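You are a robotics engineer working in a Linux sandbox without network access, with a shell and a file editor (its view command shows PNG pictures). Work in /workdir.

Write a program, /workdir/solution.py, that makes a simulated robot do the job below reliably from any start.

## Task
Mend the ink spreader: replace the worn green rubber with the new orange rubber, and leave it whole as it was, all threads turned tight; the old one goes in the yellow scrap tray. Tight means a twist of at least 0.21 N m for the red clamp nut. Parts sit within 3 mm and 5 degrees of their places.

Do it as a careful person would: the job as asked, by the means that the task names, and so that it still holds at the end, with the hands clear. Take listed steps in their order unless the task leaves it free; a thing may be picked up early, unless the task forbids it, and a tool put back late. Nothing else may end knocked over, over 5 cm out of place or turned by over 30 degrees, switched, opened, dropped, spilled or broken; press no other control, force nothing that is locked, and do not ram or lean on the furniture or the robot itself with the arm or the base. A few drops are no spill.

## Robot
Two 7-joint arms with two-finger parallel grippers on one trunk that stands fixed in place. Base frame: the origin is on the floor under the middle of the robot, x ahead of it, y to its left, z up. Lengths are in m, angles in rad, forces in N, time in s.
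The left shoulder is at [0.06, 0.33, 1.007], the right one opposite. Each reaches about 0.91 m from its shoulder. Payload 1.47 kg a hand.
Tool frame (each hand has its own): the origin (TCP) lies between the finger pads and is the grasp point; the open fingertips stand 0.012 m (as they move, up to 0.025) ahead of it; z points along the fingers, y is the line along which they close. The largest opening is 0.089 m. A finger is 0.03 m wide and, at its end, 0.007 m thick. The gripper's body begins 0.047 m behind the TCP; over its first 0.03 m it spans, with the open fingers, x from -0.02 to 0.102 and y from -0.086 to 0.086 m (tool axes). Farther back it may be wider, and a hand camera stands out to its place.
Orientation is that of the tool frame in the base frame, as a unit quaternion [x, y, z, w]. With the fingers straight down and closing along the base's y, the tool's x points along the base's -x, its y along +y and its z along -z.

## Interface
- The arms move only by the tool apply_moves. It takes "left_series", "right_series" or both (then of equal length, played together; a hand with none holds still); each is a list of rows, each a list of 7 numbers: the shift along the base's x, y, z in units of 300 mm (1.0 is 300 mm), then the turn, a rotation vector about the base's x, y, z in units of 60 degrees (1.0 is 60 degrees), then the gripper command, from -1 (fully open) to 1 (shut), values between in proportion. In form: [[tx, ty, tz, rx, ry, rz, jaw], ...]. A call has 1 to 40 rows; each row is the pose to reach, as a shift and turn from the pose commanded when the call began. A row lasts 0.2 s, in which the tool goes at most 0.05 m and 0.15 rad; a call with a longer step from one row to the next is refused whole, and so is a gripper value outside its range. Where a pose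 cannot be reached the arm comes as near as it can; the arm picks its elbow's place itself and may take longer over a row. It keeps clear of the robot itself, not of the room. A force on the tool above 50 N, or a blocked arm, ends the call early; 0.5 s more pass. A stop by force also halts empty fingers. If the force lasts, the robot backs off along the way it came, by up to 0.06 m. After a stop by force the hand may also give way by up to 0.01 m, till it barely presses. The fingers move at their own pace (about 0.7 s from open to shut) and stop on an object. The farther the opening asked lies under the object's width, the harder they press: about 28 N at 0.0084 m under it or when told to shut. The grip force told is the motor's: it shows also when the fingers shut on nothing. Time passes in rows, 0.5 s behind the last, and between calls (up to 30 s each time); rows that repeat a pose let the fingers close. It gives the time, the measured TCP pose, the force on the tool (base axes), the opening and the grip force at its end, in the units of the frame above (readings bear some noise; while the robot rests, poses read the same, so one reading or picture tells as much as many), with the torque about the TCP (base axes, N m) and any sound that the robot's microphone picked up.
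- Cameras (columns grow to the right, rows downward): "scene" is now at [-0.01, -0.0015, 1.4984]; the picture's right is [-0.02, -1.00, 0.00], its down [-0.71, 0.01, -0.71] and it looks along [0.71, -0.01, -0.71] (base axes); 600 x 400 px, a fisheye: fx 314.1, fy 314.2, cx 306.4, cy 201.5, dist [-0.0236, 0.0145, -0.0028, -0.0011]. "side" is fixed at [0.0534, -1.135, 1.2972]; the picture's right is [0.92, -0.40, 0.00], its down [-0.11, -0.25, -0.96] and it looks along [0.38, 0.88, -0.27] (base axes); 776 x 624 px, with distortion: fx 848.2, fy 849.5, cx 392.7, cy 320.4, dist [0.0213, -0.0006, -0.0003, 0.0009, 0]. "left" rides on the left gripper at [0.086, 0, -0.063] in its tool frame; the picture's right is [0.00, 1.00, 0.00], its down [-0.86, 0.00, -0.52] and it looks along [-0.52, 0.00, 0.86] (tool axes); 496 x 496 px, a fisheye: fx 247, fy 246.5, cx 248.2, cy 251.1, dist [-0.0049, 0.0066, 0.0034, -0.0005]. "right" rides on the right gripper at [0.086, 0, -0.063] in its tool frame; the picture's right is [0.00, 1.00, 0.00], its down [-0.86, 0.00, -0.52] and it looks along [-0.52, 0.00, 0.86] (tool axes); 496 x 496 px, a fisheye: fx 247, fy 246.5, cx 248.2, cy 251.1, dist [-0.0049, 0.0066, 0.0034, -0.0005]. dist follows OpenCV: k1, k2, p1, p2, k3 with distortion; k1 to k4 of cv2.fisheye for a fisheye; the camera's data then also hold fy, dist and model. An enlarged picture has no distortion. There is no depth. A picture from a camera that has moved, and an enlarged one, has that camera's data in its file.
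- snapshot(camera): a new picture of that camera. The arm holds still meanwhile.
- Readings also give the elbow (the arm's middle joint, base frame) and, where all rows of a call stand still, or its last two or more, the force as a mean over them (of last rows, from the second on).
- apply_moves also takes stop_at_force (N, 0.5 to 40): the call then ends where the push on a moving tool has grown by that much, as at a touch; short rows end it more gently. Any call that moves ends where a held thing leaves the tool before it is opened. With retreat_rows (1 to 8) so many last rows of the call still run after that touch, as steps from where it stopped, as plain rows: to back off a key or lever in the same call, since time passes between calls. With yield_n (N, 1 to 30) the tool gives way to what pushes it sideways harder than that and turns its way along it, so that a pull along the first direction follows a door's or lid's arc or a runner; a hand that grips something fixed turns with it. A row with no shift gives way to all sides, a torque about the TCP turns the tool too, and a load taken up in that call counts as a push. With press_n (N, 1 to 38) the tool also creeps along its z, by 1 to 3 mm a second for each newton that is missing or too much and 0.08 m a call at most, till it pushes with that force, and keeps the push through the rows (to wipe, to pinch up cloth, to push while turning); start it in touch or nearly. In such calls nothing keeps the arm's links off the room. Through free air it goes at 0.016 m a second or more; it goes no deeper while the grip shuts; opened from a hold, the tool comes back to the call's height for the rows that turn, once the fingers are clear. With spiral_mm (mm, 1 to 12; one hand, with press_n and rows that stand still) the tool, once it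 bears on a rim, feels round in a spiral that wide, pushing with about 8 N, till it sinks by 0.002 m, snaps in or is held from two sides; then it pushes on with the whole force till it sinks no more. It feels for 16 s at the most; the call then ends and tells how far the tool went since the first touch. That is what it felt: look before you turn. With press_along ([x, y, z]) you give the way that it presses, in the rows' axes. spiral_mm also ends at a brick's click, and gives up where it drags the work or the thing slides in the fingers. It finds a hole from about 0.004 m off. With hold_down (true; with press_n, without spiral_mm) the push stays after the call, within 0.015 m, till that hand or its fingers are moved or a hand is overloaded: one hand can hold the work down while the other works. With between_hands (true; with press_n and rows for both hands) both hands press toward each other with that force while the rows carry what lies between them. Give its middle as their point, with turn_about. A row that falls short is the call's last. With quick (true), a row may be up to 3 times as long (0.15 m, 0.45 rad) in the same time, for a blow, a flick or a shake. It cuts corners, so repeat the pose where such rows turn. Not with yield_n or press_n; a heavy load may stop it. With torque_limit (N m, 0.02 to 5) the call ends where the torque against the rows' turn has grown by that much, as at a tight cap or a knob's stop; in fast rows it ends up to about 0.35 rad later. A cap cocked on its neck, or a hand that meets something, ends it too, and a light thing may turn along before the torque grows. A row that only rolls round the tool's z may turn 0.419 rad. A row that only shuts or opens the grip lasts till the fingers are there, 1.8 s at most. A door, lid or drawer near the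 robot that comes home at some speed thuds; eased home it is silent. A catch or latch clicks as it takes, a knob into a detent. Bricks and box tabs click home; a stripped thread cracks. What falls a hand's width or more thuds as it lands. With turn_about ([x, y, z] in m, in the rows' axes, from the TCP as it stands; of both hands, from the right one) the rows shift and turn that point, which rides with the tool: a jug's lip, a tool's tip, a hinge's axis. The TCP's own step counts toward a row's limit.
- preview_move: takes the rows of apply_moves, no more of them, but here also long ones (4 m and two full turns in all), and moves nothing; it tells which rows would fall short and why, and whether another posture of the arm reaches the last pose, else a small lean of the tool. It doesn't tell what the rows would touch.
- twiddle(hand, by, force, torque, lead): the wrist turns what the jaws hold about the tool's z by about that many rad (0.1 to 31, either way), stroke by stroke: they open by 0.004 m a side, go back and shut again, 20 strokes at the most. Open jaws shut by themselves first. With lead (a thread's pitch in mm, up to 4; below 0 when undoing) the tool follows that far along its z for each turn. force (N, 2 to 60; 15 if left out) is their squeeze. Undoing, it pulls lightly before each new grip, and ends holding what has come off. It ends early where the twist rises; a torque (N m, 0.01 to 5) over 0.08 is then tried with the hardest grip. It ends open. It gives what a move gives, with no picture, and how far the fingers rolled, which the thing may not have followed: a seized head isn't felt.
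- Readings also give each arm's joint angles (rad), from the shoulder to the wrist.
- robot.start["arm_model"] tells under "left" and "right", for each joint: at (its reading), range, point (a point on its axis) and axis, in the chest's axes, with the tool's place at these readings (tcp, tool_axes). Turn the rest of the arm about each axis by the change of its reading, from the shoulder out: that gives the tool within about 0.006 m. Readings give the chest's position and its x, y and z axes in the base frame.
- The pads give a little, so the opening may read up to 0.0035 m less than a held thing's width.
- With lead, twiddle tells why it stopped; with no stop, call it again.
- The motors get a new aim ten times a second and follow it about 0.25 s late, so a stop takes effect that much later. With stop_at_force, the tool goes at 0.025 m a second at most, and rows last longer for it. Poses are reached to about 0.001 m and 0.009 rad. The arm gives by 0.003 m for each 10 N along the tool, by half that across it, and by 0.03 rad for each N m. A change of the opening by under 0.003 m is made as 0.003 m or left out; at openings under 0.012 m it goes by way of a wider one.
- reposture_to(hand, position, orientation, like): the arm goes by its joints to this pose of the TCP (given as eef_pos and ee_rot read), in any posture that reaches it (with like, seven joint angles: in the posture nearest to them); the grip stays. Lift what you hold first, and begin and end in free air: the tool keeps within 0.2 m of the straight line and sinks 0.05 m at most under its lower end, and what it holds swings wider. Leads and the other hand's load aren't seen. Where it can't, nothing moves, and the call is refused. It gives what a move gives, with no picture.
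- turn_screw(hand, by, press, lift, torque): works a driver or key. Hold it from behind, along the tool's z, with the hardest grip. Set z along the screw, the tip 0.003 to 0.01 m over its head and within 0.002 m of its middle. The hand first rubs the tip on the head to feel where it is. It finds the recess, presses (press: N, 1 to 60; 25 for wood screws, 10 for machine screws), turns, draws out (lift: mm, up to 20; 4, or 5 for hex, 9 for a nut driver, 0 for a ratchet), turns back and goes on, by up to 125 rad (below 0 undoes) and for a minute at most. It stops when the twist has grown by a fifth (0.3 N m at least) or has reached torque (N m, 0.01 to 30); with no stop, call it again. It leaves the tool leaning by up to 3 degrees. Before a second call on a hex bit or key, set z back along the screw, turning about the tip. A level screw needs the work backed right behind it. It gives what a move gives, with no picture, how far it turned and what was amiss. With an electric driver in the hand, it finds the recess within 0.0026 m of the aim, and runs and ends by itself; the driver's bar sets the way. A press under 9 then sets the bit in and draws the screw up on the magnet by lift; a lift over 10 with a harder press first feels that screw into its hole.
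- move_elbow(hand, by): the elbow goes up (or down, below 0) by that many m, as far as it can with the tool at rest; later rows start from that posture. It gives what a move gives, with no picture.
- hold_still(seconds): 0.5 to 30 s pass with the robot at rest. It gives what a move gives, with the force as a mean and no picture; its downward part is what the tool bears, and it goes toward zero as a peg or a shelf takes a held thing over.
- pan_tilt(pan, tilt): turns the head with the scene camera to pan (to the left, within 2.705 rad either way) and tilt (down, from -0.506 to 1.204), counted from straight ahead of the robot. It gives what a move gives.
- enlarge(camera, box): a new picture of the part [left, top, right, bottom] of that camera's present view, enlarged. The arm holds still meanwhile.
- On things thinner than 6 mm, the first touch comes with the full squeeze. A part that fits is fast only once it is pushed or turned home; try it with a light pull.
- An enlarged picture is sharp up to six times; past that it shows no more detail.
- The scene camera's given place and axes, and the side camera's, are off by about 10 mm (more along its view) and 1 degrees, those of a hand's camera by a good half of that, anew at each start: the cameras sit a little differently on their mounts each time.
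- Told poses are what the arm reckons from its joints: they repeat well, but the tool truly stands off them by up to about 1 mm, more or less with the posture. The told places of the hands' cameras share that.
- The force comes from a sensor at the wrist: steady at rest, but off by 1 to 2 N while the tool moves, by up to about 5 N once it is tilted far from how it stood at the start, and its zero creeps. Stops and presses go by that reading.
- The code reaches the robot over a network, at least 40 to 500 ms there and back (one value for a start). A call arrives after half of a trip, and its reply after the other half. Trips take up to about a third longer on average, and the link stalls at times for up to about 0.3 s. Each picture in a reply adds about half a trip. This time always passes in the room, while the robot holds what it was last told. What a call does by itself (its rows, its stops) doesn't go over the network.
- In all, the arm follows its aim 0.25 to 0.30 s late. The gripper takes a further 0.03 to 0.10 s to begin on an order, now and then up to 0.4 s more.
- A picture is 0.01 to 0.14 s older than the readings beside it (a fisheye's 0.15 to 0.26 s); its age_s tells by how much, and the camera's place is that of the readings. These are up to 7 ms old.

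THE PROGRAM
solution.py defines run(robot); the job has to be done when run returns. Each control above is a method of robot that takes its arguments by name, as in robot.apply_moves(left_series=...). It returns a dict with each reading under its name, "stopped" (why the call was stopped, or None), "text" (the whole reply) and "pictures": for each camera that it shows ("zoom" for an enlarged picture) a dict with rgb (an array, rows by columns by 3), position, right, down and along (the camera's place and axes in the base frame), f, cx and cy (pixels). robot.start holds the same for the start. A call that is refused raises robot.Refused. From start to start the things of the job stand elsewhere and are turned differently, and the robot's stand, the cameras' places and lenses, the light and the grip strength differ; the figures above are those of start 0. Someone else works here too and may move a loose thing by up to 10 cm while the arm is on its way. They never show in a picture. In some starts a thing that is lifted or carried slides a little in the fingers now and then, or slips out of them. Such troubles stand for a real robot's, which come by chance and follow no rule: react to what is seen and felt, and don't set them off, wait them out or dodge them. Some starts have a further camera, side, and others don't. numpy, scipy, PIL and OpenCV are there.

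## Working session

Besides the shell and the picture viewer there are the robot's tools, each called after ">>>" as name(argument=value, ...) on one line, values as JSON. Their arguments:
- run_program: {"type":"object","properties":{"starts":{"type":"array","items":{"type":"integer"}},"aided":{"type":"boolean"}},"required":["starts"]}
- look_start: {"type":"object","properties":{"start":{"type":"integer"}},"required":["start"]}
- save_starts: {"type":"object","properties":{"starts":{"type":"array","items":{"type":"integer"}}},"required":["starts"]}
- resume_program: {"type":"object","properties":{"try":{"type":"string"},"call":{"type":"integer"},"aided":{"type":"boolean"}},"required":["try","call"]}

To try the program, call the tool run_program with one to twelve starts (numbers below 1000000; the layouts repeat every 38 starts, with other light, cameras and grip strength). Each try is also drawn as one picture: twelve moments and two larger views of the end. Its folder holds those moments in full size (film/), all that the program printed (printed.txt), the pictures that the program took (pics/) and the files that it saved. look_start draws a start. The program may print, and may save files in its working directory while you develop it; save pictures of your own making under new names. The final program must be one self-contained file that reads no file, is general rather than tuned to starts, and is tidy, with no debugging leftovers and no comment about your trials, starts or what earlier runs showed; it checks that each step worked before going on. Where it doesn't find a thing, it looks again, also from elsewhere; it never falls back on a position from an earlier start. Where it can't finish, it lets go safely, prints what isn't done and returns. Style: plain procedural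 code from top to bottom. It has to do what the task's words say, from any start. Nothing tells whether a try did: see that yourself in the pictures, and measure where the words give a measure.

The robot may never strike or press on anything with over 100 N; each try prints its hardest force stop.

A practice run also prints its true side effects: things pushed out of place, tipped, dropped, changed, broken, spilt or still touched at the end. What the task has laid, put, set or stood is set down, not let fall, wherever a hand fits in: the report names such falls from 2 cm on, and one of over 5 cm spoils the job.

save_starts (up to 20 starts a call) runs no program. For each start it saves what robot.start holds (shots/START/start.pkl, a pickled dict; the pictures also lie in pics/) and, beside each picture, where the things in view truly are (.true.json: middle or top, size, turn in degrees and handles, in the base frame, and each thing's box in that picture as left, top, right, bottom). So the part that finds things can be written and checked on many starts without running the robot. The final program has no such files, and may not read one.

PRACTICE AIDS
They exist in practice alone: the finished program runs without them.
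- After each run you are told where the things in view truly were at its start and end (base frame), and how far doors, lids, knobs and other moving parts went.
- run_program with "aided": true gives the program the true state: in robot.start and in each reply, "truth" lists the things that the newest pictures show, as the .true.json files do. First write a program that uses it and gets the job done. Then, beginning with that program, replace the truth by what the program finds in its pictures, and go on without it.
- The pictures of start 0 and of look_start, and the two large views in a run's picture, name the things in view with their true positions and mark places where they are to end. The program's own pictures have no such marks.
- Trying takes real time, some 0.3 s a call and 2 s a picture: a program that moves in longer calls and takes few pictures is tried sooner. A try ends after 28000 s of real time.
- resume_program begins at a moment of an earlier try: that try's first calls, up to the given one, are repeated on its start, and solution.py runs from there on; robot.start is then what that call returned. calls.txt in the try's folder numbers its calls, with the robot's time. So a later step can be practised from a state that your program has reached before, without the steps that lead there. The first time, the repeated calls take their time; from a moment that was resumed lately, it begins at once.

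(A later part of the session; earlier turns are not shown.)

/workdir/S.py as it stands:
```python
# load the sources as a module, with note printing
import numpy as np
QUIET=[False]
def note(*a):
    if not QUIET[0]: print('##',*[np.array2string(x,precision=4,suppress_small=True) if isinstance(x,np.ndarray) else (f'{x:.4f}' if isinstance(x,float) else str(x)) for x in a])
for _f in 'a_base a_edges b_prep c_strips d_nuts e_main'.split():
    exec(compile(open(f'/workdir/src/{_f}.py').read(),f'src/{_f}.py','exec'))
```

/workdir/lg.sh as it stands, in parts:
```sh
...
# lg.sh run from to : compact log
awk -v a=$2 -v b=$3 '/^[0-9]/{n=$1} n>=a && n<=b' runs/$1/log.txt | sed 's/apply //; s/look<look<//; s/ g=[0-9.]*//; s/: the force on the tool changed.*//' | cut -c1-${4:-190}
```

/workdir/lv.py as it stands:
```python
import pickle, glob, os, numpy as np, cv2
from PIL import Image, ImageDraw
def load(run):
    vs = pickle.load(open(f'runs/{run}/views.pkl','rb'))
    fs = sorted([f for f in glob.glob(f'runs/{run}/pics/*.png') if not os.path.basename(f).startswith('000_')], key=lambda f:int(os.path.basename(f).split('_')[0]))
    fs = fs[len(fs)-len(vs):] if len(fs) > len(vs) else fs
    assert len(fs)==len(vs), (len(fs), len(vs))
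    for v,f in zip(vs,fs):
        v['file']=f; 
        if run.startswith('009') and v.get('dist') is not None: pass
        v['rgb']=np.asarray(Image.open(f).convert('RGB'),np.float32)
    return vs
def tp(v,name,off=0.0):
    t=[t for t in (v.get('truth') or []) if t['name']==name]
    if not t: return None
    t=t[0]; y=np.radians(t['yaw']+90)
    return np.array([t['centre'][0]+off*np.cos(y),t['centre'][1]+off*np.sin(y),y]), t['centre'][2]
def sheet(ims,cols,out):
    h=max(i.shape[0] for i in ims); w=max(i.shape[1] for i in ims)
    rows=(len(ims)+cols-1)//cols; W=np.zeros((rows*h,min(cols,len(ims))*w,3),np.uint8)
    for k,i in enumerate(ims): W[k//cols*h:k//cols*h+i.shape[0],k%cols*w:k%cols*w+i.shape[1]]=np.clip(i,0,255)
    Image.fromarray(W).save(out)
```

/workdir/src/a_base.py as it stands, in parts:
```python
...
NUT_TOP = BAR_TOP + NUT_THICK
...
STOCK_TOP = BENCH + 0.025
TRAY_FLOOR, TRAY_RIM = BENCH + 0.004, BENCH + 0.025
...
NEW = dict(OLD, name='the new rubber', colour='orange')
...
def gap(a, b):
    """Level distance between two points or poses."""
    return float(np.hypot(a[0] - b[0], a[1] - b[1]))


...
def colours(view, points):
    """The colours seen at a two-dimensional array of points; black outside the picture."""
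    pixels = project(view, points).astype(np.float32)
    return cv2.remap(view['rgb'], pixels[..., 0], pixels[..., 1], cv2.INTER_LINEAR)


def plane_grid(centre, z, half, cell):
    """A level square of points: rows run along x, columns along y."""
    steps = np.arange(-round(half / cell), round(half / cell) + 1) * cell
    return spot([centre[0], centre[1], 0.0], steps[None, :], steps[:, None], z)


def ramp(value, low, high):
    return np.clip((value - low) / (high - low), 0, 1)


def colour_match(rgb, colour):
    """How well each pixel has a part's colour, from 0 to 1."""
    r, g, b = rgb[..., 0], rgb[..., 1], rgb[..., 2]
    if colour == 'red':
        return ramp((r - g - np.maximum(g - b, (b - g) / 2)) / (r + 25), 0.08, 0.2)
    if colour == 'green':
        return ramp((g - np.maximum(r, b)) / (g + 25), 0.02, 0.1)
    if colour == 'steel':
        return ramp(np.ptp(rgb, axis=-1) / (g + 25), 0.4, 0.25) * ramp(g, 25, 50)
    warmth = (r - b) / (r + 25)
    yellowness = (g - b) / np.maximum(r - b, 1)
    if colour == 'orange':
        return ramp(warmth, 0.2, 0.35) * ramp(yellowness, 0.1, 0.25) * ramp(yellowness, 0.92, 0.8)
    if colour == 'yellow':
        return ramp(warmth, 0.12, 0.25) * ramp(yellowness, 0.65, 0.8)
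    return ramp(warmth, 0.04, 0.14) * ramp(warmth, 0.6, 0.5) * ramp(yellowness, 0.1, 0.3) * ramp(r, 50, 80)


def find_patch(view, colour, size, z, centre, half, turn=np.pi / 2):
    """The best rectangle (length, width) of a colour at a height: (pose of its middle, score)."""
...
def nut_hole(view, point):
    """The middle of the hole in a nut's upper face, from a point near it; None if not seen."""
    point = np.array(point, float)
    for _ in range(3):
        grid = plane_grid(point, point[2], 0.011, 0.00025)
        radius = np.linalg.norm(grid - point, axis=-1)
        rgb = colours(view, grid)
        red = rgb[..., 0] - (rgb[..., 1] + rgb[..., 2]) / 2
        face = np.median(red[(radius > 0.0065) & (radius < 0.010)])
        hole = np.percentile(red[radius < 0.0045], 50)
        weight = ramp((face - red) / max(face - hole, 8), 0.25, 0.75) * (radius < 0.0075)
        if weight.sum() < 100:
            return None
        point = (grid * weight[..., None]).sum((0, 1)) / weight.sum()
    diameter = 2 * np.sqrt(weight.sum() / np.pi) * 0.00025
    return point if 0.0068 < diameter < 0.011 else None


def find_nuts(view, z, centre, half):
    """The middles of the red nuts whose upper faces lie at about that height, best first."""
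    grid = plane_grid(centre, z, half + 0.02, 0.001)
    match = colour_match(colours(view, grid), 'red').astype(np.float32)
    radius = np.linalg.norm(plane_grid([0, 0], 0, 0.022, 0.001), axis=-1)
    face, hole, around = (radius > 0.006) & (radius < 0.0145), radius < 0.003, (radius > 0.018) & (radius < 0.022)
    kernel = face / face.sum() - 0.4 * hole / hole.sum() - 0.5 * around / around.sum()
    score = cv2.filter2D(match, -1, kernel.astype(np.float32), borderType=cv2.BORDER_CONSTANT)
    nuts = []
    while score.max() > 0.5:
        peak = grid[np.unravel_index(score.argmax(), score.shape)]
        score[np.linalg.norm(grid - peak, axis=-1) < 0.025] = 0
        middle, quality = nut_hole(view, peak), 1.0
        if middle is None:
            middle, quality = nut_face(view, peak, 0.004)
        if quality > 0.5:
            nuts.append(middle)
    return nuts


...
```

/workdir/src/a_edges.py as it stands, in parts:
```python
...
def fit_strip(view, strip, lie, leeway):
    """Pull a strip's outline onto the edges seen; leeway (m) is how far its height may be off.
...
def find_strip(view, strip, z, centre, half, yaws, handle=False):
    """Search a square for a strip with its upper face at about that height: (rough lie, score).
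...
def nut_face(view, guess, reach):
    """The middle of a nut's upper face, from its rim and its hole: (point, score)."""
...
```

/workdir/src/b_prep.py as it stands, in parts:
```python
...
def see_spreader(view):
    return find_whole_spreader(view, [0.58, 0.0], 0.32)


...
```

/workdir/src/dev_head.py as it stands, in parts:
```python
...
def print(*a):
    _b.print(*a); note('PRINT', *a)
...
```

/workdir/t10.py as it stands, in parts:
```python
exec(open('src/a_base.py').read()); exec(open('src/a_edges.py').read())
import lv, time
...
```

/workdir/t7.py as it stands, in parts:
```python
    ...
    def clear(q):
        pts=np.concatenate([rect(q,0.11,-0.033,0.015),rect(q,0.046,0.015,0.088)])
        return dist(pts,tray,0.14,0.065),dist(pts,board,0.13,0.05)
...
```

View /workdir/viz/a.png

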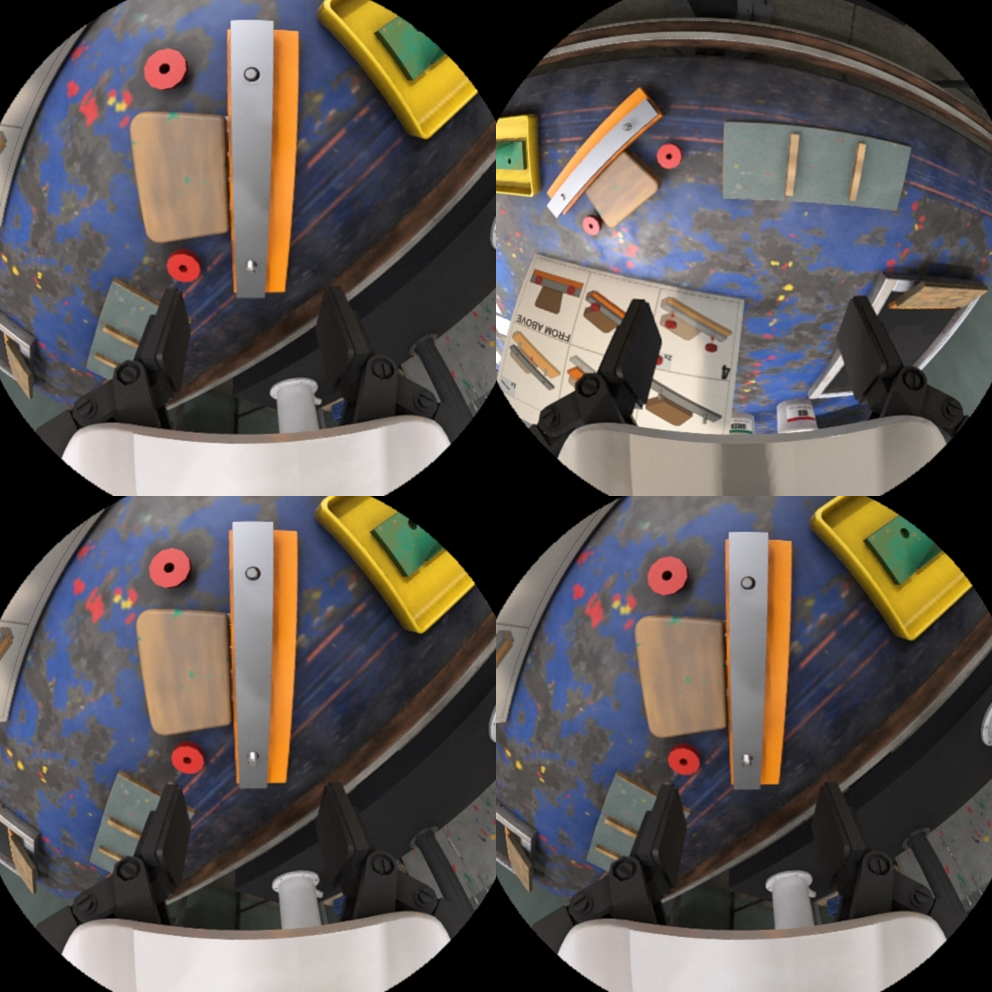

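```bash
cd /workdir; awk '/STEP put the worn/{f=1} f' runs/014_start38/log.txt | sed 's/apply //; s/: the force on the tool changed.*//' | cut -c1-230 | head -52; cat runs/014_start38/printed.txt | head -20
```

```text
## STEP put the worn rubber in the scrap tray 189 332.2000
190 travel<survey<locate_tray r t=333.8 p=[0.6661, -0.0677, 0.9444] yaw=-71.4 pit=0.4 F=[0.0, 0.0, 0.0] T=[0.01, 0.0, 0.01] w=0.0415 g=0.0 q7=-1.578
191 travel<survey<locate_tray r t=336.1 p=[0.5395, -0.1801, 1.0998] yaw=-8.7 pit=0.2 F=[0.2, -0.3, 0.0] T=[0.05, 0.02, 0.0] w=0.0888 g=0.0 q7=-2.698
192 snaps look<look<survey pic32
      truth: bar [0.645, -0.002, 0.876] -72/0
## tray [ 0.554 -0.3   -0.   ] 0.5237
193 travel<locate_tray<scrap_old_rubber r t=339.0 p=[0.5539, -0.3404, 1.0397] yaw=-90.0 pit=0.3 F=[-0.1, 0.0, 0.1] T=[0.0, -0.02, 0.0] w=0.0648 g=0.0 q7=-1.609
194 snaps look<look<locate_tray pic33
## tray [ 0.552 -0.3   -0.   ] 0.5685
195 travel<locate_strip<take_strip r t=342.2 p=[0.6002, -0.0601, 0.9718] yaw=-71.4 pit=0.2 F=[0.1, -0.1, 0.1] T=[0.01, 0.01, 0.01] w=0.0648 g=0.2 q7=-1.484
196 snaps look<look<locate_strip pic34
## see the worn rubber 0.7371 [ 0.5871 -0.0228  0.3277  0.8667  0.0005] [0.9167 0.9583 1.     0.9722 0.4167 0.7083]
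197 travel<take_hold<take_strip r t=344.1 p=[0.6003, -0.0902, 0.911] yaw=-71.4 pit=0.2 F=[-0.1, 0.1, 0.1] T=[-0.01, -0.02, 0.0] w=0.0619 g=0.2 q7=-1.534
198 hold_ rest<take_hold<take_strip r t=345.2 p=[0.6004, -0.0901, 0.9111] yaw=-71.4 pit=0.2 F=[-0.1, -0.2, 0.3] T=[0.03, -0.02, 0.0] w=0.0619 g=0.0 q7=-1.534
199 take_hold<take_strip<scrap_old_rubber r t=347.3 p=[0.6006, -0.0899, 0.8807] yaw=-71.4 pit=0.2 F=[-0.1, -0.1, 0.2] T=[0.01, -0.02, 0.01] w=0.0619 g=0.1 q7=-1.538
200 set_jaws<take_hold<take_strip r t=349.2 p=[0.6006, -0.0898, 0.8815] yaw=-71.3 pit=0.1 F=[-0.1, -0.1, 0.4] T=[0.02, 0.01, 0.03] w=0.0464 g=27.7 q7=-1.538
201 snaps look<look<grip_shift pic35
## grip [ 0.935   0.248  -0.9551  0.905  -4.0571] [0.5833 0.6111    nan 0.7778    nan 0.625 ]
202 take_strip<scrap_old_rubber r t=350.7 p=[0.6002, -0.0902, 0.8882] yaw=-71.3 pit=-0.0 F=[0.1, -0.2, -1.0] T=[-0.05, -0.01, 0.0] w=0.0464 g=28.2 q7=-1.534
203 hold_ rest<pull<take_strip r t=351.9 p=[0.6002, -0.0902, 0.8879] yaw=-71.3 pit=-0.0 F=[0.4, -0.2, -1.1] T=[-0.04, 0.03, 0.0] w=0.0464 g=27.6 q7=-1.534
204 take_strip<scrap_old_rubber r t=353.8 p=[0.6006, -0.09, 0.914] yaw=-71.3 pit=0.2 F=[-0.5, -0.2, 0.2] T=[0.02, -0.06, 0.0] w=0.0 g=20.3 q7=-1.531 !! stopped in row 7 (right hand): the held thing left the tool; the commanded pos
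## PRINT Trouble: the worn rubber slipped from the fingers.
205 set_jaws<release<let_go r t=355.2 p=[0.6006, -0.0899, 0.9142] yaw=-71.3 pit=0.2 F=[0.2, 0.0, 0.1] T=[0.0, 0.02, 0.0] w=0.0161 g=0.0 q7=-1.531
206 release<let_go r t=356.3 p=[0.6007, -0.09, 0.9395] yaw=-71.3 pit=0.2 F=[0.1, 0.0, 0.2] T=[0.0, 0.0, 0.0] w=0.0161 g=0.1 q7=-1.527
207 travel<locate_tray<scrap_old_rubber r t=357.1 p=[0.6004, -0.0902, 0.9448] yaw=-71.3 pit=0.2 F=[0.0, 0.1, 0.0] T=[-0.02, 0.0, 0.01] w=0.0161 g=0.1 q7=-1.525
208 travel<locate_tray<scrap_old_rubber r t=359.7 p=[0.5514, -0.3404, 1.04] yaw=-89.8 pit=0.2 F=[0.1, 0.1, 0.1] T=[-0.01, 0.01, 0.0] w=0.0655 g=0.1 q7=-1.607
209 snaps look<look<locate_tray pic36
      truth: holder [0.622, -0.012, 0.868] -72/0; bar [0.644, -0.003, 0.876] -72/0; old [0.579, -0.026, 0.862] -72/0
## tray [ 0.552 -0.298 -0.   ] 0.5708
210 travel<locate_strip<take_strip r t=362.9 p=[0.5995, -0.06, 0.9716] yaw=-71.2 pit=0.1 F=[0.0, -0.2, 0.2] T=[0.03, 0.01, 0.0] w=0.0655 g=0.0 q7=-1.473
211 snaps look<look<locate_strip pic37
## see the worn rubber 0.7257 [ 0.5869 -0.0239  0.3202  0.8667  0.0003] [0.875  0.8611 1.     0.9722 0.6667 0.875 ]
212 travel<take_hold<take_strip r t=364.8 p=[0.5992, -0.0914, 0.9113] yaw=-71.8 pit=0.1 F=[0.1, 0.0, 0.1] T=[0.0, 0.01, 0.01] w=0.0624 g=0.1 q7=-1.517
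213 hold_ rest<take_hold<take_strip r t=366.0 p=[0.5992, -0.0913, 0.9113] yaw=-71.8 pit=0.1 F=[0.0, 0.0, 0.2] T=[0.0, 0.0, 0.01] w=0.0624 g=0.0 q7=-1.517
214 take_hold<take_strip<scrap_old_rubber r t=368.1 p=[0.5992, -0.0912, 0.8817] yaw=-71.7 pit=0.1 F=[0.1, 0.1, 0.0] T=[-0.02, 0.01, 0.0] w=0.0624 g=0.0 q7=-1.518
215 set_jaws<take_hold<take_strip r t=369.7 p=[0.5993, -0.0912, 0.882] yaw=-71.7 pit=0.1 F=[0.0, 0.3, 0.2] T=[-0.1, -0.04, -0.01] w=0.0464 g=27.3 q7=-1.52
216 snaps look<look<grip_shift pic38
      truth: old [0.579, -0.026, 0.863] -72/0
## grip [ 1.7279 -0.2674 -3.1984  1.7981 -6.8735] [0.5972 0.625     nan 0.7778    nan 0.75  ]
217 take_strip<scrap_old_rubber r t=371.1 p=[0.599, -0.0915, 0.8882] yaw=-71.7 pit=0.0 F=[0.0, 0.2, -1.1] T=[-0.09, -0.02, 0.0] w=0.0464 g=27.1 q7=-1.517
218 hold_ rest<pull<take_strip r t=372.3 p=[0.5992, -0.0915, 0.8884] yaw=-71.7 pit=0.0 F=[0.1, 0.2, -0.9] T=[-0.09, -0.01, 0.0] w=0.0464 g=27.4 q7=-1.517
219 take_strip<scrap_old_rubber r t=374.6 p=[0.5998, -0.0914, 0.9191] yaw=-71.7 pit=0.0 F=[0.1, -0.1, -1.0] T=[-0.06, -0.01, 0.0] w=0.0464 g=27.5 q7=-1.513
220 hold_ rest<pull<take_strip r t=375.8 p=[0.5997, -0.0914, 0.9187] yaw=-71.7 pit=0.0 F=[-0.1, 0.0, -1.0] T=[-0.07, -0.04, 0.0] w=0.0464 g=27.4 q7=-1.513
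221 snaps look<look<grip_shift pic39
      truth: holder [0.621, -0.012, 0.868] -72/0; old [0.579, -0.027, 0.899] -72/0
## grip [-0.2004 -0.6443 -1.382  -0.1437  0.4429] [0.5417 0.6944    nan 0.7778    nan 0.9583]
222 carry_strip<take_strip<scrap_old_rubber r t=377.4 p=[0.5997, -0.0909, 0.9193] yaw=-71.7 pit=0.0 F=[0.1, 0.0, -1.0] T=[-0.07, -0.02, 0.0] w=0.0464 g=27.5 q7=-1.511
223 carry_strip<set_strip_down<scrap_old_rubber r t=380.5 p=[0.5529, -0.3663, 0.9195] yaw=-90.0 pit=0.2 F=[0.4, 0.1, -0.7] T=[-0.08, 0.04, 0.0] w=0.0464 g=27.5 q7=-1.684
224 snaps look<look<grip_shift pic40
      truth: old [0.553, -0.298, 0.9] -90/0
## grip [-0.0669 -0.1369  0.1988  0.054  -3.4701] [0.5694 0.7222    nan 0.8611    nan 1.    ]
225 carry_strip<set_strip_down<scrap_old_rubber r t=382.1 p=[0.5528, -0.3662, 0.9191] yaw=-90.0 pit=0.2 F=[0.1, 0.1, -0.9] T=[-0.08, 0.01, 0.0] w=0.0464 g=27.6 q7=-1.684
Trouble: the worn rubber slipped from the fingers.
Trouble: the scrap tray cannot be measured.
Trouble: the scrap tray cannot be measured.
Trouble: the scrap tray cannot be measured.
Trouble: the scrap tray cannot be measured.
Not done: put the worn rubber in the scrap tray; put the new rubber on; put the clamp bar on; put the left nut on; put the right nut on; tighten the nuts; slide the spreader back; see that the spreader is whole.
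```

```bash
cd /workdir; python3 - <<'E'
from S import *
from lv import *
ims=[]
for run in ('014_start38','014_start72','014_start62'):
    vs=load(run)
    ids=[i for i,v in enumerate(vs) if 'locate_tray' in v['who']]
    for i in (ids[0],ids[-1]):
        v=vs[i]; t=[t for t in v['truth'] if 'tray' in t['name']][0]
        grid=plane_grid(t['centre'],TRAY_RIM-0.005,0.17,0.0014)
        c=colours(v,grid); ims+=[c,np.repeat(colour_match(c,'yellow')[...,None]*255,3,2)]
        print(run,i,c[121,121].round(),c[121-30,121].round(),c[121+30,121+50].round(), c[121-30,121-70].round())
sheet(ims,4,'viz/a.png')
E
```

```text
014_start38 33 [217. 176.  42.] [209. 167.  36.] [204. 165.  43.] [200. 157.  35.]
014_start38 137 [ 47. 101.  63.] [204. 166.  40.] [196. 160.  43.] [196. 157.  34.]
014_start72 33 [218. 194.  75.] [213. 183.  64.] [215. 190.  67.] [205. 171.  45.]
014_start72 39 [ 62. 127.  87.] [225. 193.  65.] [220. 188.  56.] [216. 178.  42.]
014_start62 36 [254. 254. 128.] [255. 255. 123.] [224. 188.  64.] [255. 251. 108.]
014_start62 42 [ 79. 159. 107.] [255. 242. 104.] [244. 215.  78.] [255. 238.  98.]
```

View /workdir/viz/a.png

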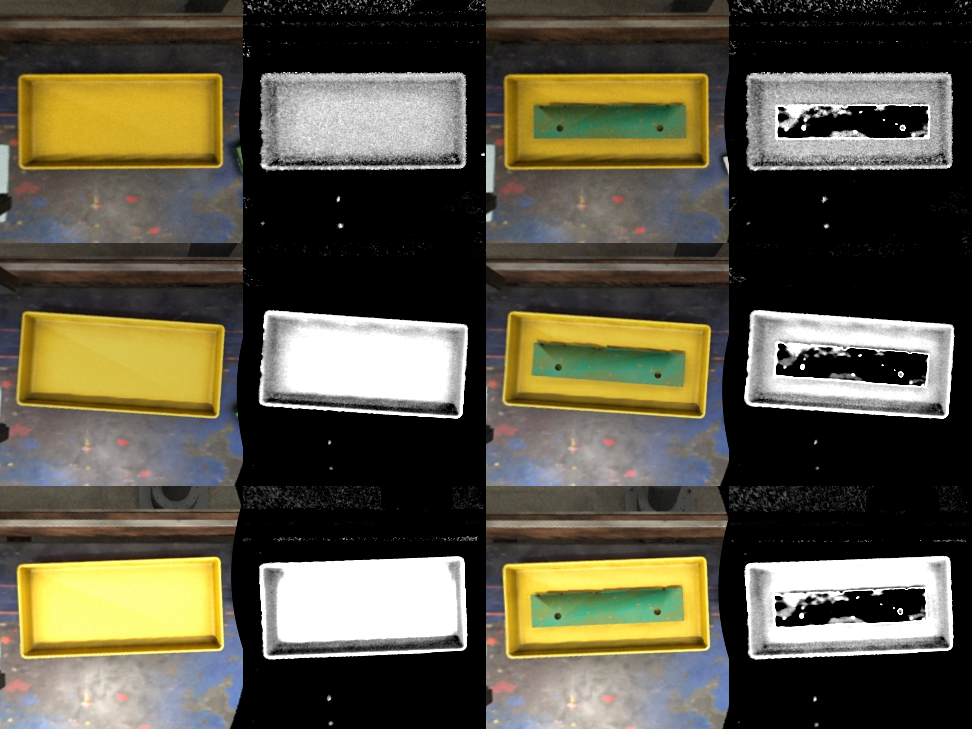

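```bash
cd /workdir; python3 - <<'E'
import re
p='src/a_base.py'; s=open(p).read()
s=s.replace("return ramp(warmth, 0.12, 0.25) * ramp(yellowness, 0.65, 0.8)","return ramp(warmth, 0.18, 0.3) * ramp(yellowness, 0.52, 0.66)")
old=s[s.index("    face, hole, around = (radius"):s.index("    return nuts\n")]
new='''    face, around = (radius > 0.006) & (radius < 0.0145), (radius > 0.018) & (radius < 0.022)
    kernel = face / face.sum() - 0.5 * around / around.sum()
    score = cv2.filter2D(match, -1, kernel.astype(np.float32), borderType=cv2.BORDER_CONSTANT)
    nuts = []
    while score.max() > 0.55:
        peak = grid[np.unravel_index(score.argmax(), score.shape)]
        score[np.linalg.norm(grid - peak, axis=-1) < 0.025] = 0
        middle, quality = nut_face(view, peak, 0.008)
        hole = nut_hole(view, middle)
        CAND.append((peak, middle, quality, hole))
        if hole is not None and gap(hole, middle) < 0.002 and quality > 0.25:
            nuts.append(hole)
        elif quality > 0.45:
            nuts.append(middle)
'''
s=s.replace(old,new); open(p,'w').write(s)
E
cat > sv.py <<'E'
import pickle,glob,json,numpy as np
def shots(cams=('left','right')):
    for f in sorted(glob.glob('/workdir/shots/*/start.pkl'), key=lambda f:int(f.split('/')[-2])):
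        s=pickle.load(open(f,'rb')); n=f.split('/')[-2]
        for c in cams:
            p=s['pictures'][c]
            tr=json.load(open(f'/workdir/shots/{n}/pics/000_{c}.true.json'))
            yield n,c,{'rgb':np.asarray(p['rgb'],np.float32),'place':np.array(p['position']),'axes':np.array([p['right'],p['down'],p['along']]),'f':p['f'],'fy':p['fy'],'cx':p['cx']-.5,'cy':p['cy']-.5,'dist':p['dist'],'truth':tr['things'] if isinstance(tr,dict) else tr}
E
head -c 600 shots/0/pics/000_right.true.json; nproc; ls runs
cat > t11.py <<'E'
import S; from S import *
from sv import *
from lv import *
S.QUIET[0]=True
from multiprocessing import Pool
def one(a):
    n,c,v=a; S.CAND=[]
    T=[t for t in v['truth'] if 'nut' in t['name']]
    out=[]
    for z in {round(t['centre'][2]+.0065,3) for t in T} or {NUT_TOP}:
        S.CAND.clear(); find_nuts(v,z,[0.58,0],0.32)
        for pk,m,q,h in S.CAND:
            d=[gap(m,t['centre']) for t in T]
            k=int(np.argmin(d)) if T else None
            true=bool(T) and d[k]<0.025
            if true and abs(T[k]['centre'][2]+.0065-z)>0.002: continue
            out.append((n,c,true,round(q,2),None if h is None else round(gap(h,m)*1000,1),m.round(3)))
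    return out,len(T)
if __name__=='__main__':
    jobs=list(shots())
    for run in ('014_start38','014_start62','014_start72'):
        jobs+=[(run,i,v) for i,v in enumerate(load(run)) if v.get('dist') is not None and any(w in v['who'] for w in('calib','nut','survey'))][:40]
    with Pool(4) as P: R=P.map(one,jobs)
    A=[x for r,_ in R for x in r]
    tq=np.array([x[3] for x in A if x[2]]); print('true',len(tq),sum(n for _,n in R),np.percentile(tq,[0,2,5,20,50]))
    print('low true',[x for x in A if x[2] and (x[3]<0.45 or x[4] is None or x[4]>2)][:40])
    print('false',[x for x in A if not x[2]][:40])
E
python3 t11.py
```

```text
{"time_s": 0.0, "things": [{"name": "spreader holder", "centre": [0.624, -0.012, 0.868], "size": [0.22, 0.103, 0.037], "yaw": -73.0, "tilt": 0, "foot_top_z": [0.85, 0.887], "box": [299, 294, 371, 332]}, {"name": "new orange rubber", "centre": [0.542, 0.289, 0.87], "size": [0.22, 0.048, 0.009], "yaw": -84.0, "tilt": 0, "foot_top_z": [0.866, 0.875], "box": [415, 261, 484, 291]}, {"name": "clamp bar", "centre": [0.589, -0.022, 0.871], "size": [0.22, 0.026, 0.008], "yaw": -73.0, "tilt": 0, "foot_top_z": [0.867, 0.875], "box": [281, 280, 385, 319]}, {"name": "red clamp nut", "centre": [0.568, 0.0472
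003_start0
004_start0
005_start0
006_start0
007_start1
007_start16
007_start24
007_start29
007_start34
007_start8
009_start0
009_start5
009_start9
010_start0
010_start13
010_start30
010_start5
011_start5
012_start5
013_start5
014_start38
014_start54
014_start62
014_start72
true 468 548 [0.03   0.0934 0.1335 0.2    0.33  ]
low true [('0', 'left', True, 0.17, 1.1, array([0.57 , 0.044, 0.887])), ('0', 'right', True, 0.19, 0.5, array([ 0.61 , -0.082,  0.887])), ('0', 'right', True, 0.16, 1.7, array([0.567, 0.056, 0.887])), ('1', 'left', True, 0.19, 6.0, array([0.655, 0.104, 0.887])), ('1', 'left', True, 0.17, 7.4, array([ 0.582, -0.018,  0.887])), ('1', 'right', True, 0.31, 1.2, array([ 0.605, -0.005,  0.887])), ('2', 'left', True, 0.15, 12.7, array([0.554, 0.018, 0.887])), ('2', 'left', True, 0.32, 0.4, array([0.58 , 0.157, 0.887])), ('2', 'right', True, 0.28, 3.1, array([0.597, 0.155, 0.887])), ('3', 'left', True, 0.14, 2.1, array([0.709, 0.116, 0.887])), ('3', 'right', True, 0.24, 1.7, array([0.632, 0.001, 0.887])), ('4', 'left', True, 0.26, 0.7, array([ 0.561, -0.026,  0.887])), ('4', 'left', True, 0.29, 0.6, array([ 0.536, -0.165,  0.887])), ('4', 'right', True, 0.43, 0.4, array([ 0.543, -0.175,  0.887])), ('4', 'right', True, 0.33, 1.2, array([ 0.569, -0.03 ,  0.887])), ('5', 'left', True, 0.27, 0.7, array([0.535, 0.01 , 0.887])), ('5', 'left', True, 0.29, 0.7, array([ 0.499, -0.133,  0.887])), ('5', 'right', True, 0.37, 1.0, array([0.539, 0.016, 0.887])), ('5', 'right', True, 0.42, 0.3, array([ 0.506, -0.126,  0.887])), ('6', 'left', True, 0.23, 0.5, array([ 0.534, -0.084,  0.887])), ('6', 'left', True, 0.32, 1.0, array([0.525, 0.062, 0.887])), ('6', 'right', True, 0.31, 0.6, array([ 0.53 , -0.076,  0.887])), ('6', 'right', True, 0.31, 0.7, array([0.52 , 0.074, 0.887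])), ('7', 'left', True, 0.16, 0.9, array([ 0.633, -0.176,  0.887])), ('7', 'left', True, 0.29, 0.6, array([ 0.565, -0.052,  0.887])), ('7', 'right', True, 0.25, 1.2, array([ 0.642, -0.178,  0.887])), ('7', 'right', True, 0.24, 1.7, array([ 0.574, -0.053,  0.887])), ('8', 'left', True, 0.21, 1.9, array([ 0.676, -0.015,  0.887])), ('8', 'right', True, 0.16, 1.6, array([ 0.664, -0.157,  0.887])), ('8', 'right', True, 0.1, 12.4, array([ 0.669, -0.016,  0.887])), ('9', 'left', True, 0.32, 0.6, array([0.566, 0.048, 0.887])), ('9', 'left', True, 0.22, 0.7, array([ 0.587, -0.091,  0.887])), ('9', 'right', True, 0.21, 0.8, array([ 0.613, -0.11 ,  0.887])), ('9', 'right', True, 0.04, 12.0, array([0.586, 0.042, 0.887])), ('10', 'right', True, 0.2, 0.6, array([ 0.634, -0.045,  0.887])), ('10', 'right', True, 0.21, 10.9, array([0.607, 0.087, 0.887])), ('10', 'right', True, 0.11, 4.9, array([0.618, 0.098, 0.887])), ('11', 'left', True, 0.25, 2.1, array([ 0.635, -0.008,  0.887])), ('11', 'left', True, 0.17, 2.8, array([ 0.641, -0.155,  0.887])), ('11', 'right', True, 0.28, 2.5, array([ 0.632, -0.152,  0.887]))]
false [('0', 'left', False, 0.03, 11.5, array([ 0.858, -0.054,  0.887])), ('0', 'left', False, 0.09, 13.1, array([0.861, 0.087, 0.887])), ('0', 'left', False, 0.02, None, array([0.679, 0.026, 0.887])), ('0', 'right', False, 0.04, 13.9, array([0.67 , 0.006, 0.887])), ('0', 'right', False, 0.07, None, array([ 0.802, -0.073,  0.887])), ('0', 'right', False, 0.06, 10.3, array([ 0.796, -0.166,  0.887])), ('0', 'right', False, 0.05, None, array([ 0.842, -0.008,  0.887])), ('0', 'right', False, 0.09, None, array([0.905, 0.084, 0.887])), ('1', 'right', False, 0.08, 14.2, array([0.738, 0.053, 0.887])), ('1', 'right', False, 0.1, 11.2, array([ 0.908, -0.039,  0.887])), ('1', 'right', False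, 0.09, 9.7, array([ 0.901, -0.136,  0.887])), ('2', 'left', False, 0.09, None, array([0.868, 0.047, 0.887])), ('2', 'left', False, 0.14, 13.1, array([0.888, 0.178, 0.887])), ('2', 'left', False, 0.14, 11.7, array([ 0.82 , -0.009,  0.887])), ('2', 'left', False, 0.03, None, array([0.715, 0.134, 0.887])), ('2', 'right', False, 0.08, 11.5, array([0.735, 0.107, 0.887])), ('2', 'right', False, 0.08, None, array([0.896, 0.063, 0.887])), ('2', 'right', False, 0.12, 10.5, array([ 0.827, -0.095,  0.887])), ('2', 'right', False, 0.12, None, array([ 0.847, -0.   ,  0.887])), ('3', 'right', False, 0.09, 10.4, array([ 0.888, -0.156,  0.887])), ('3', 'right', False, 0.07, 10.7, array([ 0.898, -0.06 ,  0.887])), ('4', 'left', False, 0.22, 13.0, array([0.853, 0.053, 0.887])), ('4', 'left', False, 0.13, 12.6, array([ 0.892, -0.089,  0.887])), ('4', 'left', False, 0.15, 13.2, array([ 0.816, -0.018,  0.887])), ('4', 'left', False, 0.08, None, array([ 0.677, -0.06 ,  0.887])), ('4', 'right', False, 0.14, 11.1, array([ 0.912, -0.046,  0.887])), ('4', 'right', False, 0.09, None, array([ 0.867, -0.134,  0.887])), ('4', 'right', False, 0.19, 13.3, array([0.838, 0.   , 0.887])), ('4', 'right', False, 0.11, 10.1, array([ 0.844, -0.196,  0.887])), ('4', 'right', False, 0.1, None, array([ 0.858, -0.287,  0.887])), ('4', 'right', False, 0.04, None, array([ 0.68 , -0.098,  0.887])), ('5', 'left', False, 0.12, 13.3, array([ 0.898, -0.041,  0.887])), ('5', 'left', False, 0.19, 12.5, array([0.886, 0.127, 0.887])), ('5', 'left', False, 0.15, 14.0, array([0.834, 0.04 , 0.887])), ('5', 'left', False, 0.06, 11.1, array([ 0.846, -0.1  ,  0.887])), ('5', 'left', False, 0.11, 11.2, array([ 0.814, -0.154,  0.887])), ('5', 'right', False, 0.13, None, array([0.905, 0.023, 0.887])), ('5', 'right', False, 0.08, None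, array([ 0.849, -0.069,  0.887])), ('5', 'right', False, 0.11, None, array([ 0.829, -0.229,  0.887])), ('5', 'right', False, 0.1, 10.2, array([ 0.824, -0.134,  0.887]))]
```

```bash
cd /workdir; python3 - <<'E'
p='src/a_base.py'; s=open(p).read()
old=s[s.index("    match = colour_match(colours(view, grid), 'red')"):s.index("    return nuts\n")]
new='''    rgb = colours(view, grid)
    match = colour_match(rgb, 'red')
    brightest = cv2.dilate(rgb[..., 0] * match, np.ones((21, 21), np.uint8))
    match = match * ramp(rgb[..., 0] / (brightest + 1), 0.35, 0.55)
    radius = np.linalg.norm(plane_grid([0, 0], 0, 0.022, 0.001), axis=-1)
    face, hole, around = (radius > 0.006) & (radius < 0.0145), radius < 0.003, (radius > 0.018) & (radius < 0.022)
    kernel = face / face.sum() - 0.4 * hole / hole.sum() - 0.5 * around / around.sum()
    score = cv2.filter2D(match, -1, kernel.astype(np.float32), borderType=cv2.BORDER_CONSTANT)
    nuts = []
    while score.max() > 0.45:
        peak = grid[np.unravel_index(score.argmax(), score.shape)]
        CAND.append((peak, score.max()))
        score[np.linalg.norm(grid - peak, axis=-1) < 0.025] = 0
        middle, quality = nut_hole(view, peak), 1.0
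        if middle is None:
            middle, quality = nut_face(view, peak, 0.005)
        CAND[-1] += (middle, quality)
        if quality > 0.45:
            nuts.append(middle)
'''
s=s.replace(old,new); open(p,'w').write(s)
p='t11.py'; s=open(p).read()
s=s.replace("for pk,m,q,h in S.CAND:","for pk,sc,m,q in S.CAND:").replace("out.append((n,c,true,round(q,2),None if h is None else round(gap(h,m)*1000,1),m.round(3)))","out.append((n,c,true,round(float(sc),2),round(q,2),m[:2].round(3).tolist()))")
s=s[:s.index("    print('low true'")]+'''
    for nm,sel in (('shots',lambda x:not x[0].startswith('014')),('runs',lambda x:x[0].startswith('014'))):
        B=[x for x in A if sel(x)]
        print(nm,'true',np.percentile([x[3] for x in B if x[2]],[0,2,5,20,50]),'rejected',[x for x in B if x[2] and x[4]<=0.45][:10])
        F=[x for x in B if not x[2] and x[4]>0.45]; print(' false accepted',len(F),F[:14])
'''
open(p,'w').write(s)
E
python3 t11.py
cat > t12.py <<'E'
import S; from S import *
from sv import *
from lv import *
S.QUIET[0]=True; S.CAND=[]
from multiprocessing import Pool
def one(a):
    n,c,v=a; out={}
    T={t['name']:t for t in v['truth']}
    def whole(t): b=t['box']; return True
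    if c!='left':
        p,sc=find_patch(v,'yellow',(0.28,0.13),TRAY_RIM-0.005,[0.58,-0.28],0.36)
        t=T.get('yellow scrap tray'); out['tray']=(n,c,round(sc,2),None if t is None else round(gap(p,t['centre']),3))
    else:
        p,sc=find_patch(v,'orange',(0.22,0.048),STOCK_TOP,[0.58,0.28],0.36)
        t=T.get('new orange rubber'); out['stock']=(n,c,round(sc,2),None if t is None else round(gap(p,t['centre']),3))
    if c in('left','right'):
        p=see_spreader(v); t=T.get('clamp bar'); out['spr']=(n,c,p is not None,None if t is None or p is None else round(gap(p,t['centre']),3))
    return out
if __name__=='__main__':
    jobs=list(shots())
    for run in ('014_start38','014_start62','014_start72'):
        jobs+=[(run,i,v) for i,v in enumerate(load(run)) if 'locate_tray' in v['who']][:5]
    with Pool(4) as P: R=P.map(one,jobs)
    for k in('tray','stock'):
        A=[r[k] for r in R if k in r]; print(k,np.percentile([a[2] for a in A],[0,5,20,50,100]),[a for a in A if a[2]<0.65 or a[3] is None or a[3]>0.02])
    A=[r['spr'] for r in R if 'spr' in r]; print('spr found',sum(a[2] for a in A),len(A),[a for a in A if a[2] and (a[3] is None or a[3]>0.02)], [a[:2] for a in A if not a[2]])
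E
python3 t12.py
```

```text
true 411 548 [0.45  0.462 0.48  0.54  0.74 ]
shots true [0.45 0.46 0.47 0.52 0.62] rejected [('24', 'left', True, 0.59, 0.11, [0.691, 0.026]), ('114', 'right', True, 0.47, 0.11, [0.568, 0.042]), ('116', 'left', True, 0.51, 0.1, [0.572, -0.003]), ('117', 'left', True, 0.59, 0.21, [0.622, -0.014]), ('137', 'left', True, 0.57, 0.15, [0.657, -0.023]), ('3801', 'left', True, 0.66, 0.23, [0.602, -0.015])]
 false accepted 0 []
runs true [0.47  0.48  0.541 0.768 0.93 ] rejected []
 false accepted 8 [('014_start38', 25, False, 0.61, 1.0, [0.848, -0.097]), ('014_start38', 25, False, 0.48, 1.0, [0.839, -0.202]), ('014_start38', 25, False, 0.46, 1.0, [0.805, -0.092]), ('014_start38', 26, False, 0.53, 1.0, [0.854, -0.115]), ('014_start72', 25, False, 0.61, 1.0, [0.796, -0.111]), ('014_start72', 25, False, 0.47, 1.0, [0.857, -0.034]), ('014_start72', 26, False, 0.46, 1.0, [0.878, -0.059]), ('014_start72', 26, False, 0.5, 1.0, [0.9, 0.056])]
tray [0.23 0.27 0.31 0.54 0.88] [('1', 'right', 0.29, 0.079), ('2', 'right', 0.6, 0.011), ('3', 'right', 0.23, 0.061), ('4', 'right', 0.43, 0.009), ('5', 'right', 0.41, 0.007), ('6', 'right', 0.53, 0.004), ('7', 'right', 0.61, 0.017), ('8', 'right', 0.47, None), ('9', 'right', 0.31, 0.067), ('10', 'right', 0.3, 0.041), ('12', 'right', 0.63, 0.014), ('14', 'right', 0.38, 0.012), ('15', 'right', 0.29, 0.058), ('16', 'right', 0.33, 0.068), ('17', 'right', 0.63, 0.015), ('19', 'right', 0.62, 0.009), ('21', 'right', 0.31, 0.052), ('23', 'right', 0.32, 0.065), ('24', 'right', 0.33, 0.442), ('25', 'right', 0.56, 0.004), ('26', 'right', 0.57, 0.001), ('27', 'right', 0.26, 0.072), ('30', 'right', 0.25, 0.065), ('32', 'right', 0.29, None), ('33', 'right', 0.35, 0.408), ('35', 'right', 0.61, 0.002), ('36', 'right', 0.36, 0.021),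 ('37', 'right', 0.6, 0.007), ('54', 'right', 0.38, 0.047), ('92', 'right', 0.41, None), ('100', 'right', 0.39, 0.064), ('102', 'right', 0.55, 0.011), ('103', 'right', 0.27, 0.057), ('108', 'right', 0.47, 0.016), ('109', 'right', 0.27, 0.063), ('110', 'right', 0.35, 0.041), ('111', 'right', 0.37, 0.067), ('112', 'right', 0.23, 0.038), ('114', 'right', 0.31, 0.046), ('115', 'right', 0.44, 0.004), ('116', 'right', 0.64, 0.016), ('117', 'right', 0.3, 0.063), ('118', 'right', 0.46, 0.01), ('120', 'right', 0.62, 0.016), ('122', 'right', 0.31, None), ('123', 'right', 0.58, 0.011), ('124', 'right', 0.48, 0.049), ('125', 'right', 0.37, None), ('128', 'right', 0.28, 0.085), ('129', 'right', 0.31, 0.004), ('130', 'right', 0.28, 0.02), ('131', 'right', 0.54, 0.022), ('133', 'right', 0.27, 0.021), ('134', 'right', 0.61, 0.014), ('135', 'right', 0.32, 0.043), ('136', 'right', 0.33, 0.05), ('137', 'right', 0.28, 0.008), ('168', 'right', 0.46, 0.016), ('380', 'right', 0.36, 0.047), ('3801', 'right', 0.61, 0.006), ('77777', 'right', 0.52, 0.026), ('500002', 'right', 0.52, 0.004), ('999003', 'right', 0.6, 0.014), ('014_start38', 42, 0.55, 0.003), ('014_start38', 47, 0.55, 0.003), ('014_start38', 52, 0.55, 0.003), ('014_start62', 42, 0.59, 0.002), ('014_start72', 39, 0.59, 0.001)]
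stock [0.33  0.486 0.61  0.68  0.8  ] [('1', 'left', 0.67, 0.366), ('8', 'left', 0.61, 0.196), ('10', 'left', 0.62, 0.371), ('14', 'left', 0.56, 0.414), ('16', 'left', 0.69, 0.282), ('17', 'left', 0.69, 0.163), ('19', 'left', 0.52, 0.206), ('21', 'left', 0.48, 0.012), ('23', 'left', 0.79, 0.022), ('24', 'left', 0.6, 0.383), ('27', 'left', 0.41, 0.191), ('28', 'left', 0.61, 0.326), ('30', 'left', 0.47, 0.167), ('31', 'left', 0.6, 0.295), ('32', 'left', 0.59, 0.015), ('54', 'left', 0.33, 0.209), ('92', 'left', 0.63, 0.005), ('100', 'left', 0.6, 0.005), ('103', 'left', 0.54, 0.043), ('106', 'left', 0.63, 0.005), ('108', 'left', 0.61, 0.011), ('109', 'left', 0.67, 0.39), ('115', 'left', 0.65, 0.031), ('116', 'left', 0.59, 0.011), ('117', 'left', 0.68, 0.274), ('118', 'left', 0.63, 0.381), ('119', 'left', 0.65, 0.347), ('123', 'left', 0.58, 0.013), ('124', 'left', 0.58, 0.369), ('125', 'left', 0.64, 0.184), ('128', 'left', 0.66, 0.418), ('130', 'left', 0.64, 0.192), ('131', 'left', 0.65, 0.342), ('134', 'left', 0.65, 0.236), ('135', 'left', 0.64, 0.279), ('137', 'left', 0.56, 0.35), ('168', 'left', 0.66, 0.354), ('380', 'left', 0.33, 0.427), ('3801', 'left', 0.71, 0.36), ('999003', 'left', 0.69, 0.201)]
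spr found 106 168 [] [('0', 'left'), ('1', 'left'), ('1', 'right'), ('2', 'left'), ('3', 'left'), ('3', 'right'), ('6', 'right'), ('7', 'left'), ('8', 'left'), ('8', 'right'), ('9', 'right'), ('10', 'left'), ('12', 'right'), ('16', 'left'), ('17', 'right'), ('19', 'left'), ('20', 'right'), ('21', 'left'), ('21', 'right'), ('23', 'left'), ('23', 'right'), ('24', 'left'), ('24', 'right'), ('27', 'left'), ('28', 'left'), ('32', 'right'), ('35', 'right'), ('36', 'right'), ('54', 'left'), ('54', 'right'), ('92', 'right'), ('100', 'left'), ('100', 'right'), ('103', 'left'), ('103', 'right'), ('104', 'left'), ('108', 'right'), ('111', 'right'), ('112', 'right'), ('113', 'right'), ('114', 'right'), ('115', 'left'), ('115', 'right'), ('116', 'left'), ('117', 'left'), ('117', 'right'), ('124', 'left'), ('124', 'right'), ('125', 'left'), ('126', 'right'), ('130', 'left'), ('131', 'right'), ('135', 'right'), ('137', 'left'), ('137', 'right'), ('168', 'left'), ('168', 'right'), ('380', 'left'), ('3801', 'left'), ('3801', 'right'), ('999003', 'left'), ('999003', 'right')]
```

```bash
cd /workdir; python3 - <<'E'
import S; from S import *
from sv import *
from lv import *
ims=[]
for n,c,v in shots(('left',)):
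    if n in('1','16','3801','17','128','999003'):
        p,sc=find_patch(v,'orange',(0.22,0.048),STOCK_TOP,[0.58,0.28],0.36); print(n,p,sc)
        grid=plane_grid([0.58,0.28],STOCK_TOP,0.36,0.003); cc=colours(v,grid)
        m=np.repeat(colour_match(cc,'orange')[...,None]*255,3,2)
        i,j=int((p[0]-.22)/.003),int((p[1]+.08)/.003); cv2.circle(m,(j,i),6,(255,0,0),2); print(cc[i,j])
        ims+=[cc,m]
sheet(ims,4,'viz/a.png')
E
```

```text
1 [ 4.16000000e-01  3.00000000e-02 -1.77635684e-15] 0.667522132396698
[52.65625  40.09375  27.952148]
16 [ 4.68000000e-01  2.80000000e-02 -1.77635684e-15] 0.6906440854072571
[60.34961  42.75     29.449219]
17 [ 4.72000000e-01  3.44000000e-01 -1.77635684e-15] 0.6942218542098999
[53.61133  39.17383  29.330078]
128 [ 7.60000000e-01  5.32000000e-01 -1.77635684e-15] 0.661998987197876
[205.21094 170.55469 129.08984]
3801 [ 4.30000000e-01  2.80000000e-02 -1.77635684e-15] 0.7103279232978821
[39.734375 28.46875  21.265625]
999003 [ 4.62000000e-01  2.48000000e-01 -1.77635684e-15] 0.6902605295181274
[44.217773 31.844727 23.998047]
```

View /workdir/viz/a.png

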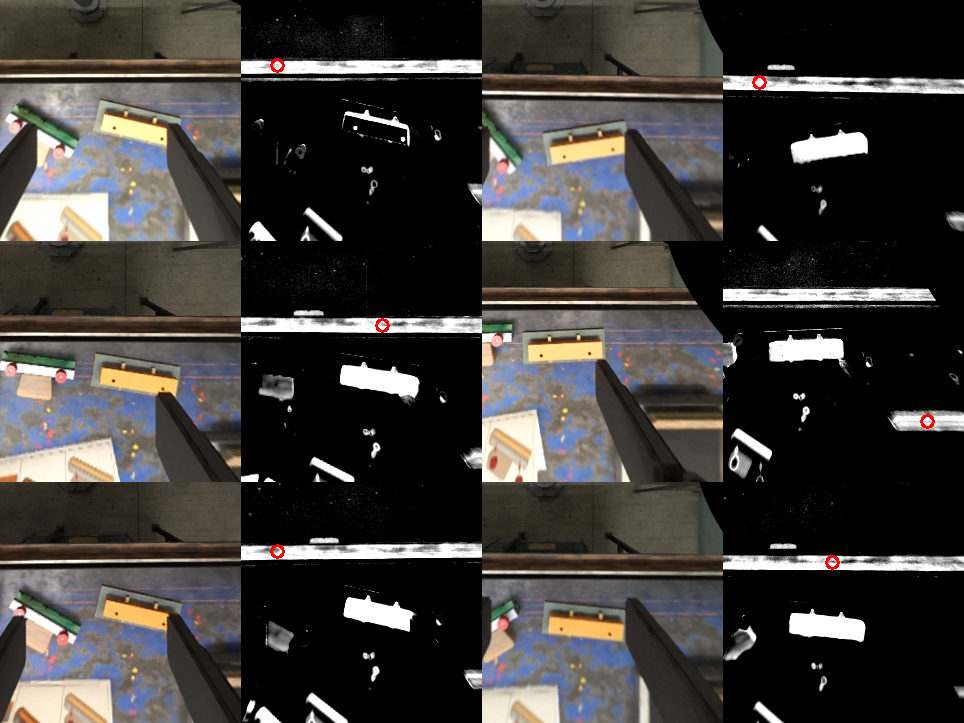

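```bash
cd /workdir; python3 - <<'E'
p='src/a_base.py'; s=open(p).read()
s=s.replace("return ramp(warmth, 0.2, 0.35) * ramp(yellowness, 0.1, 0.25) * ramp(yellowness, 0.92, 0.8)","return ramp(warmth, 0.25, 0.4) * ramp(yellowness, 0.1, 0.25) * ramp(r, 70, 110)")
s=s.replace("        CAND.append((peak, score.max()))\n","").replace("        CAND[-1] += (middle, quality)\n","")
s=s.replace("while score.max() > 0.45:","while score.max() > 0.48:")
open(p,'w').write(s)
E
cat > t13.py <<'E'
import S; from S import *
from sv import *
from lv import *
import time
cv2.setNumThreads(1)
S.QUIET[0]=True
from multiprocessing import Pool
def one(a):
    n,c,v=a
    T={t['name']:t for t in v['truth']}; t=T.get('new orange rubber')
    p,sc=find_patch(v,'orange',(0.22,0.048),STOCK_TOP,[0.58,0.28],0.3)
    t0=time.time()
    q,s2=find_strip(v,NEW,STOCK_TOP,[0.58,0.28],0.22,np.radians(np.arange(-90,90,2.5)))
    lie,sh=fit_strip(v,NEW,q,0.0002)
    d=lambda p:None if t is None else round(gap(p,t['centre']),3)
    return n,c,round(sc,2),d(p),round(s2,2),d(q),sh.round(1).tolist(),round(time.time()-t0,1)
if __name__=='__main__':
    jobs=list(shots(('left',)))
    k=len(jobs)
    for run in ('014_start62','014_start72','011_start5','012_start5','013_start5'):
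        jobs+=[(run,i,v) for i,v in enumerate(load(run)) if 'survey' in v['who'] and v['hand']=='left'][:2]
    with Pool(4) as P: R=P.map(one,jobs)
    A=R[:k]
    print('patch',np.percentile([a[2] for a in A],[0,5,20,50]),[(a[0],a[2],a[3]) for a in A if a[3] is None or a[3]>0.03])
    print('outline',np.percentile([a[4] for a in A],[0,5,20,50]),[(a[0],a[4],a[5]) for a in A if a[5] is None or a[5]>0.03])
    for a in R[:6]+R[k:]: print(a)
E
python3 t13.py
```

```text
multiprocessing.pool.RemoteTraceback: 
"""
Traceback (most recent call last):
  File "/workdir/t13.py", line 13, in one
    q,s2=find_strip(v,NEW,STOCK_TOP,[0.58,0.28],0.22,np.radians(np.arange(-90,90,2.5)))
         ~~~~~~~~~~^^^^^^^^^^^^^^^^^^^^^^^^^^^^^^^^^^^^^^^^^^^^^^^^^^^^^^^^^^^^^^^^^^^^
  File "src/a_edges.py", line 96, in find_strip
    beyond = abs(grid - at_height(centre, z)).max(-1) > half
                        ~~~~~~~~~^^^^^^^^^^^
  File "src/a_base.py", line 82, in at_height
    return np.asarray(point, float)[..., :3] * [1, 1, 0] + UP * z
           ~~~~~~~~~~~~~~~~~~~~~~~~~~~~~~~~~~^~~~~~~~~~~
ValueError: operands could not be broadcast together with shapes (2,) (3,) 
"""

The above exception was the direct cause of the following exception:

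Traceback (most recent call last):
  File "/workdir/t13.py", line 22, in <module>
    with Pool(4) as P: R=P.map(one,jobs)
                         ~~~~~^^^^^^^^^^
ValueError: operands could not be broadcast together with shapes (2,) (3,) 
```

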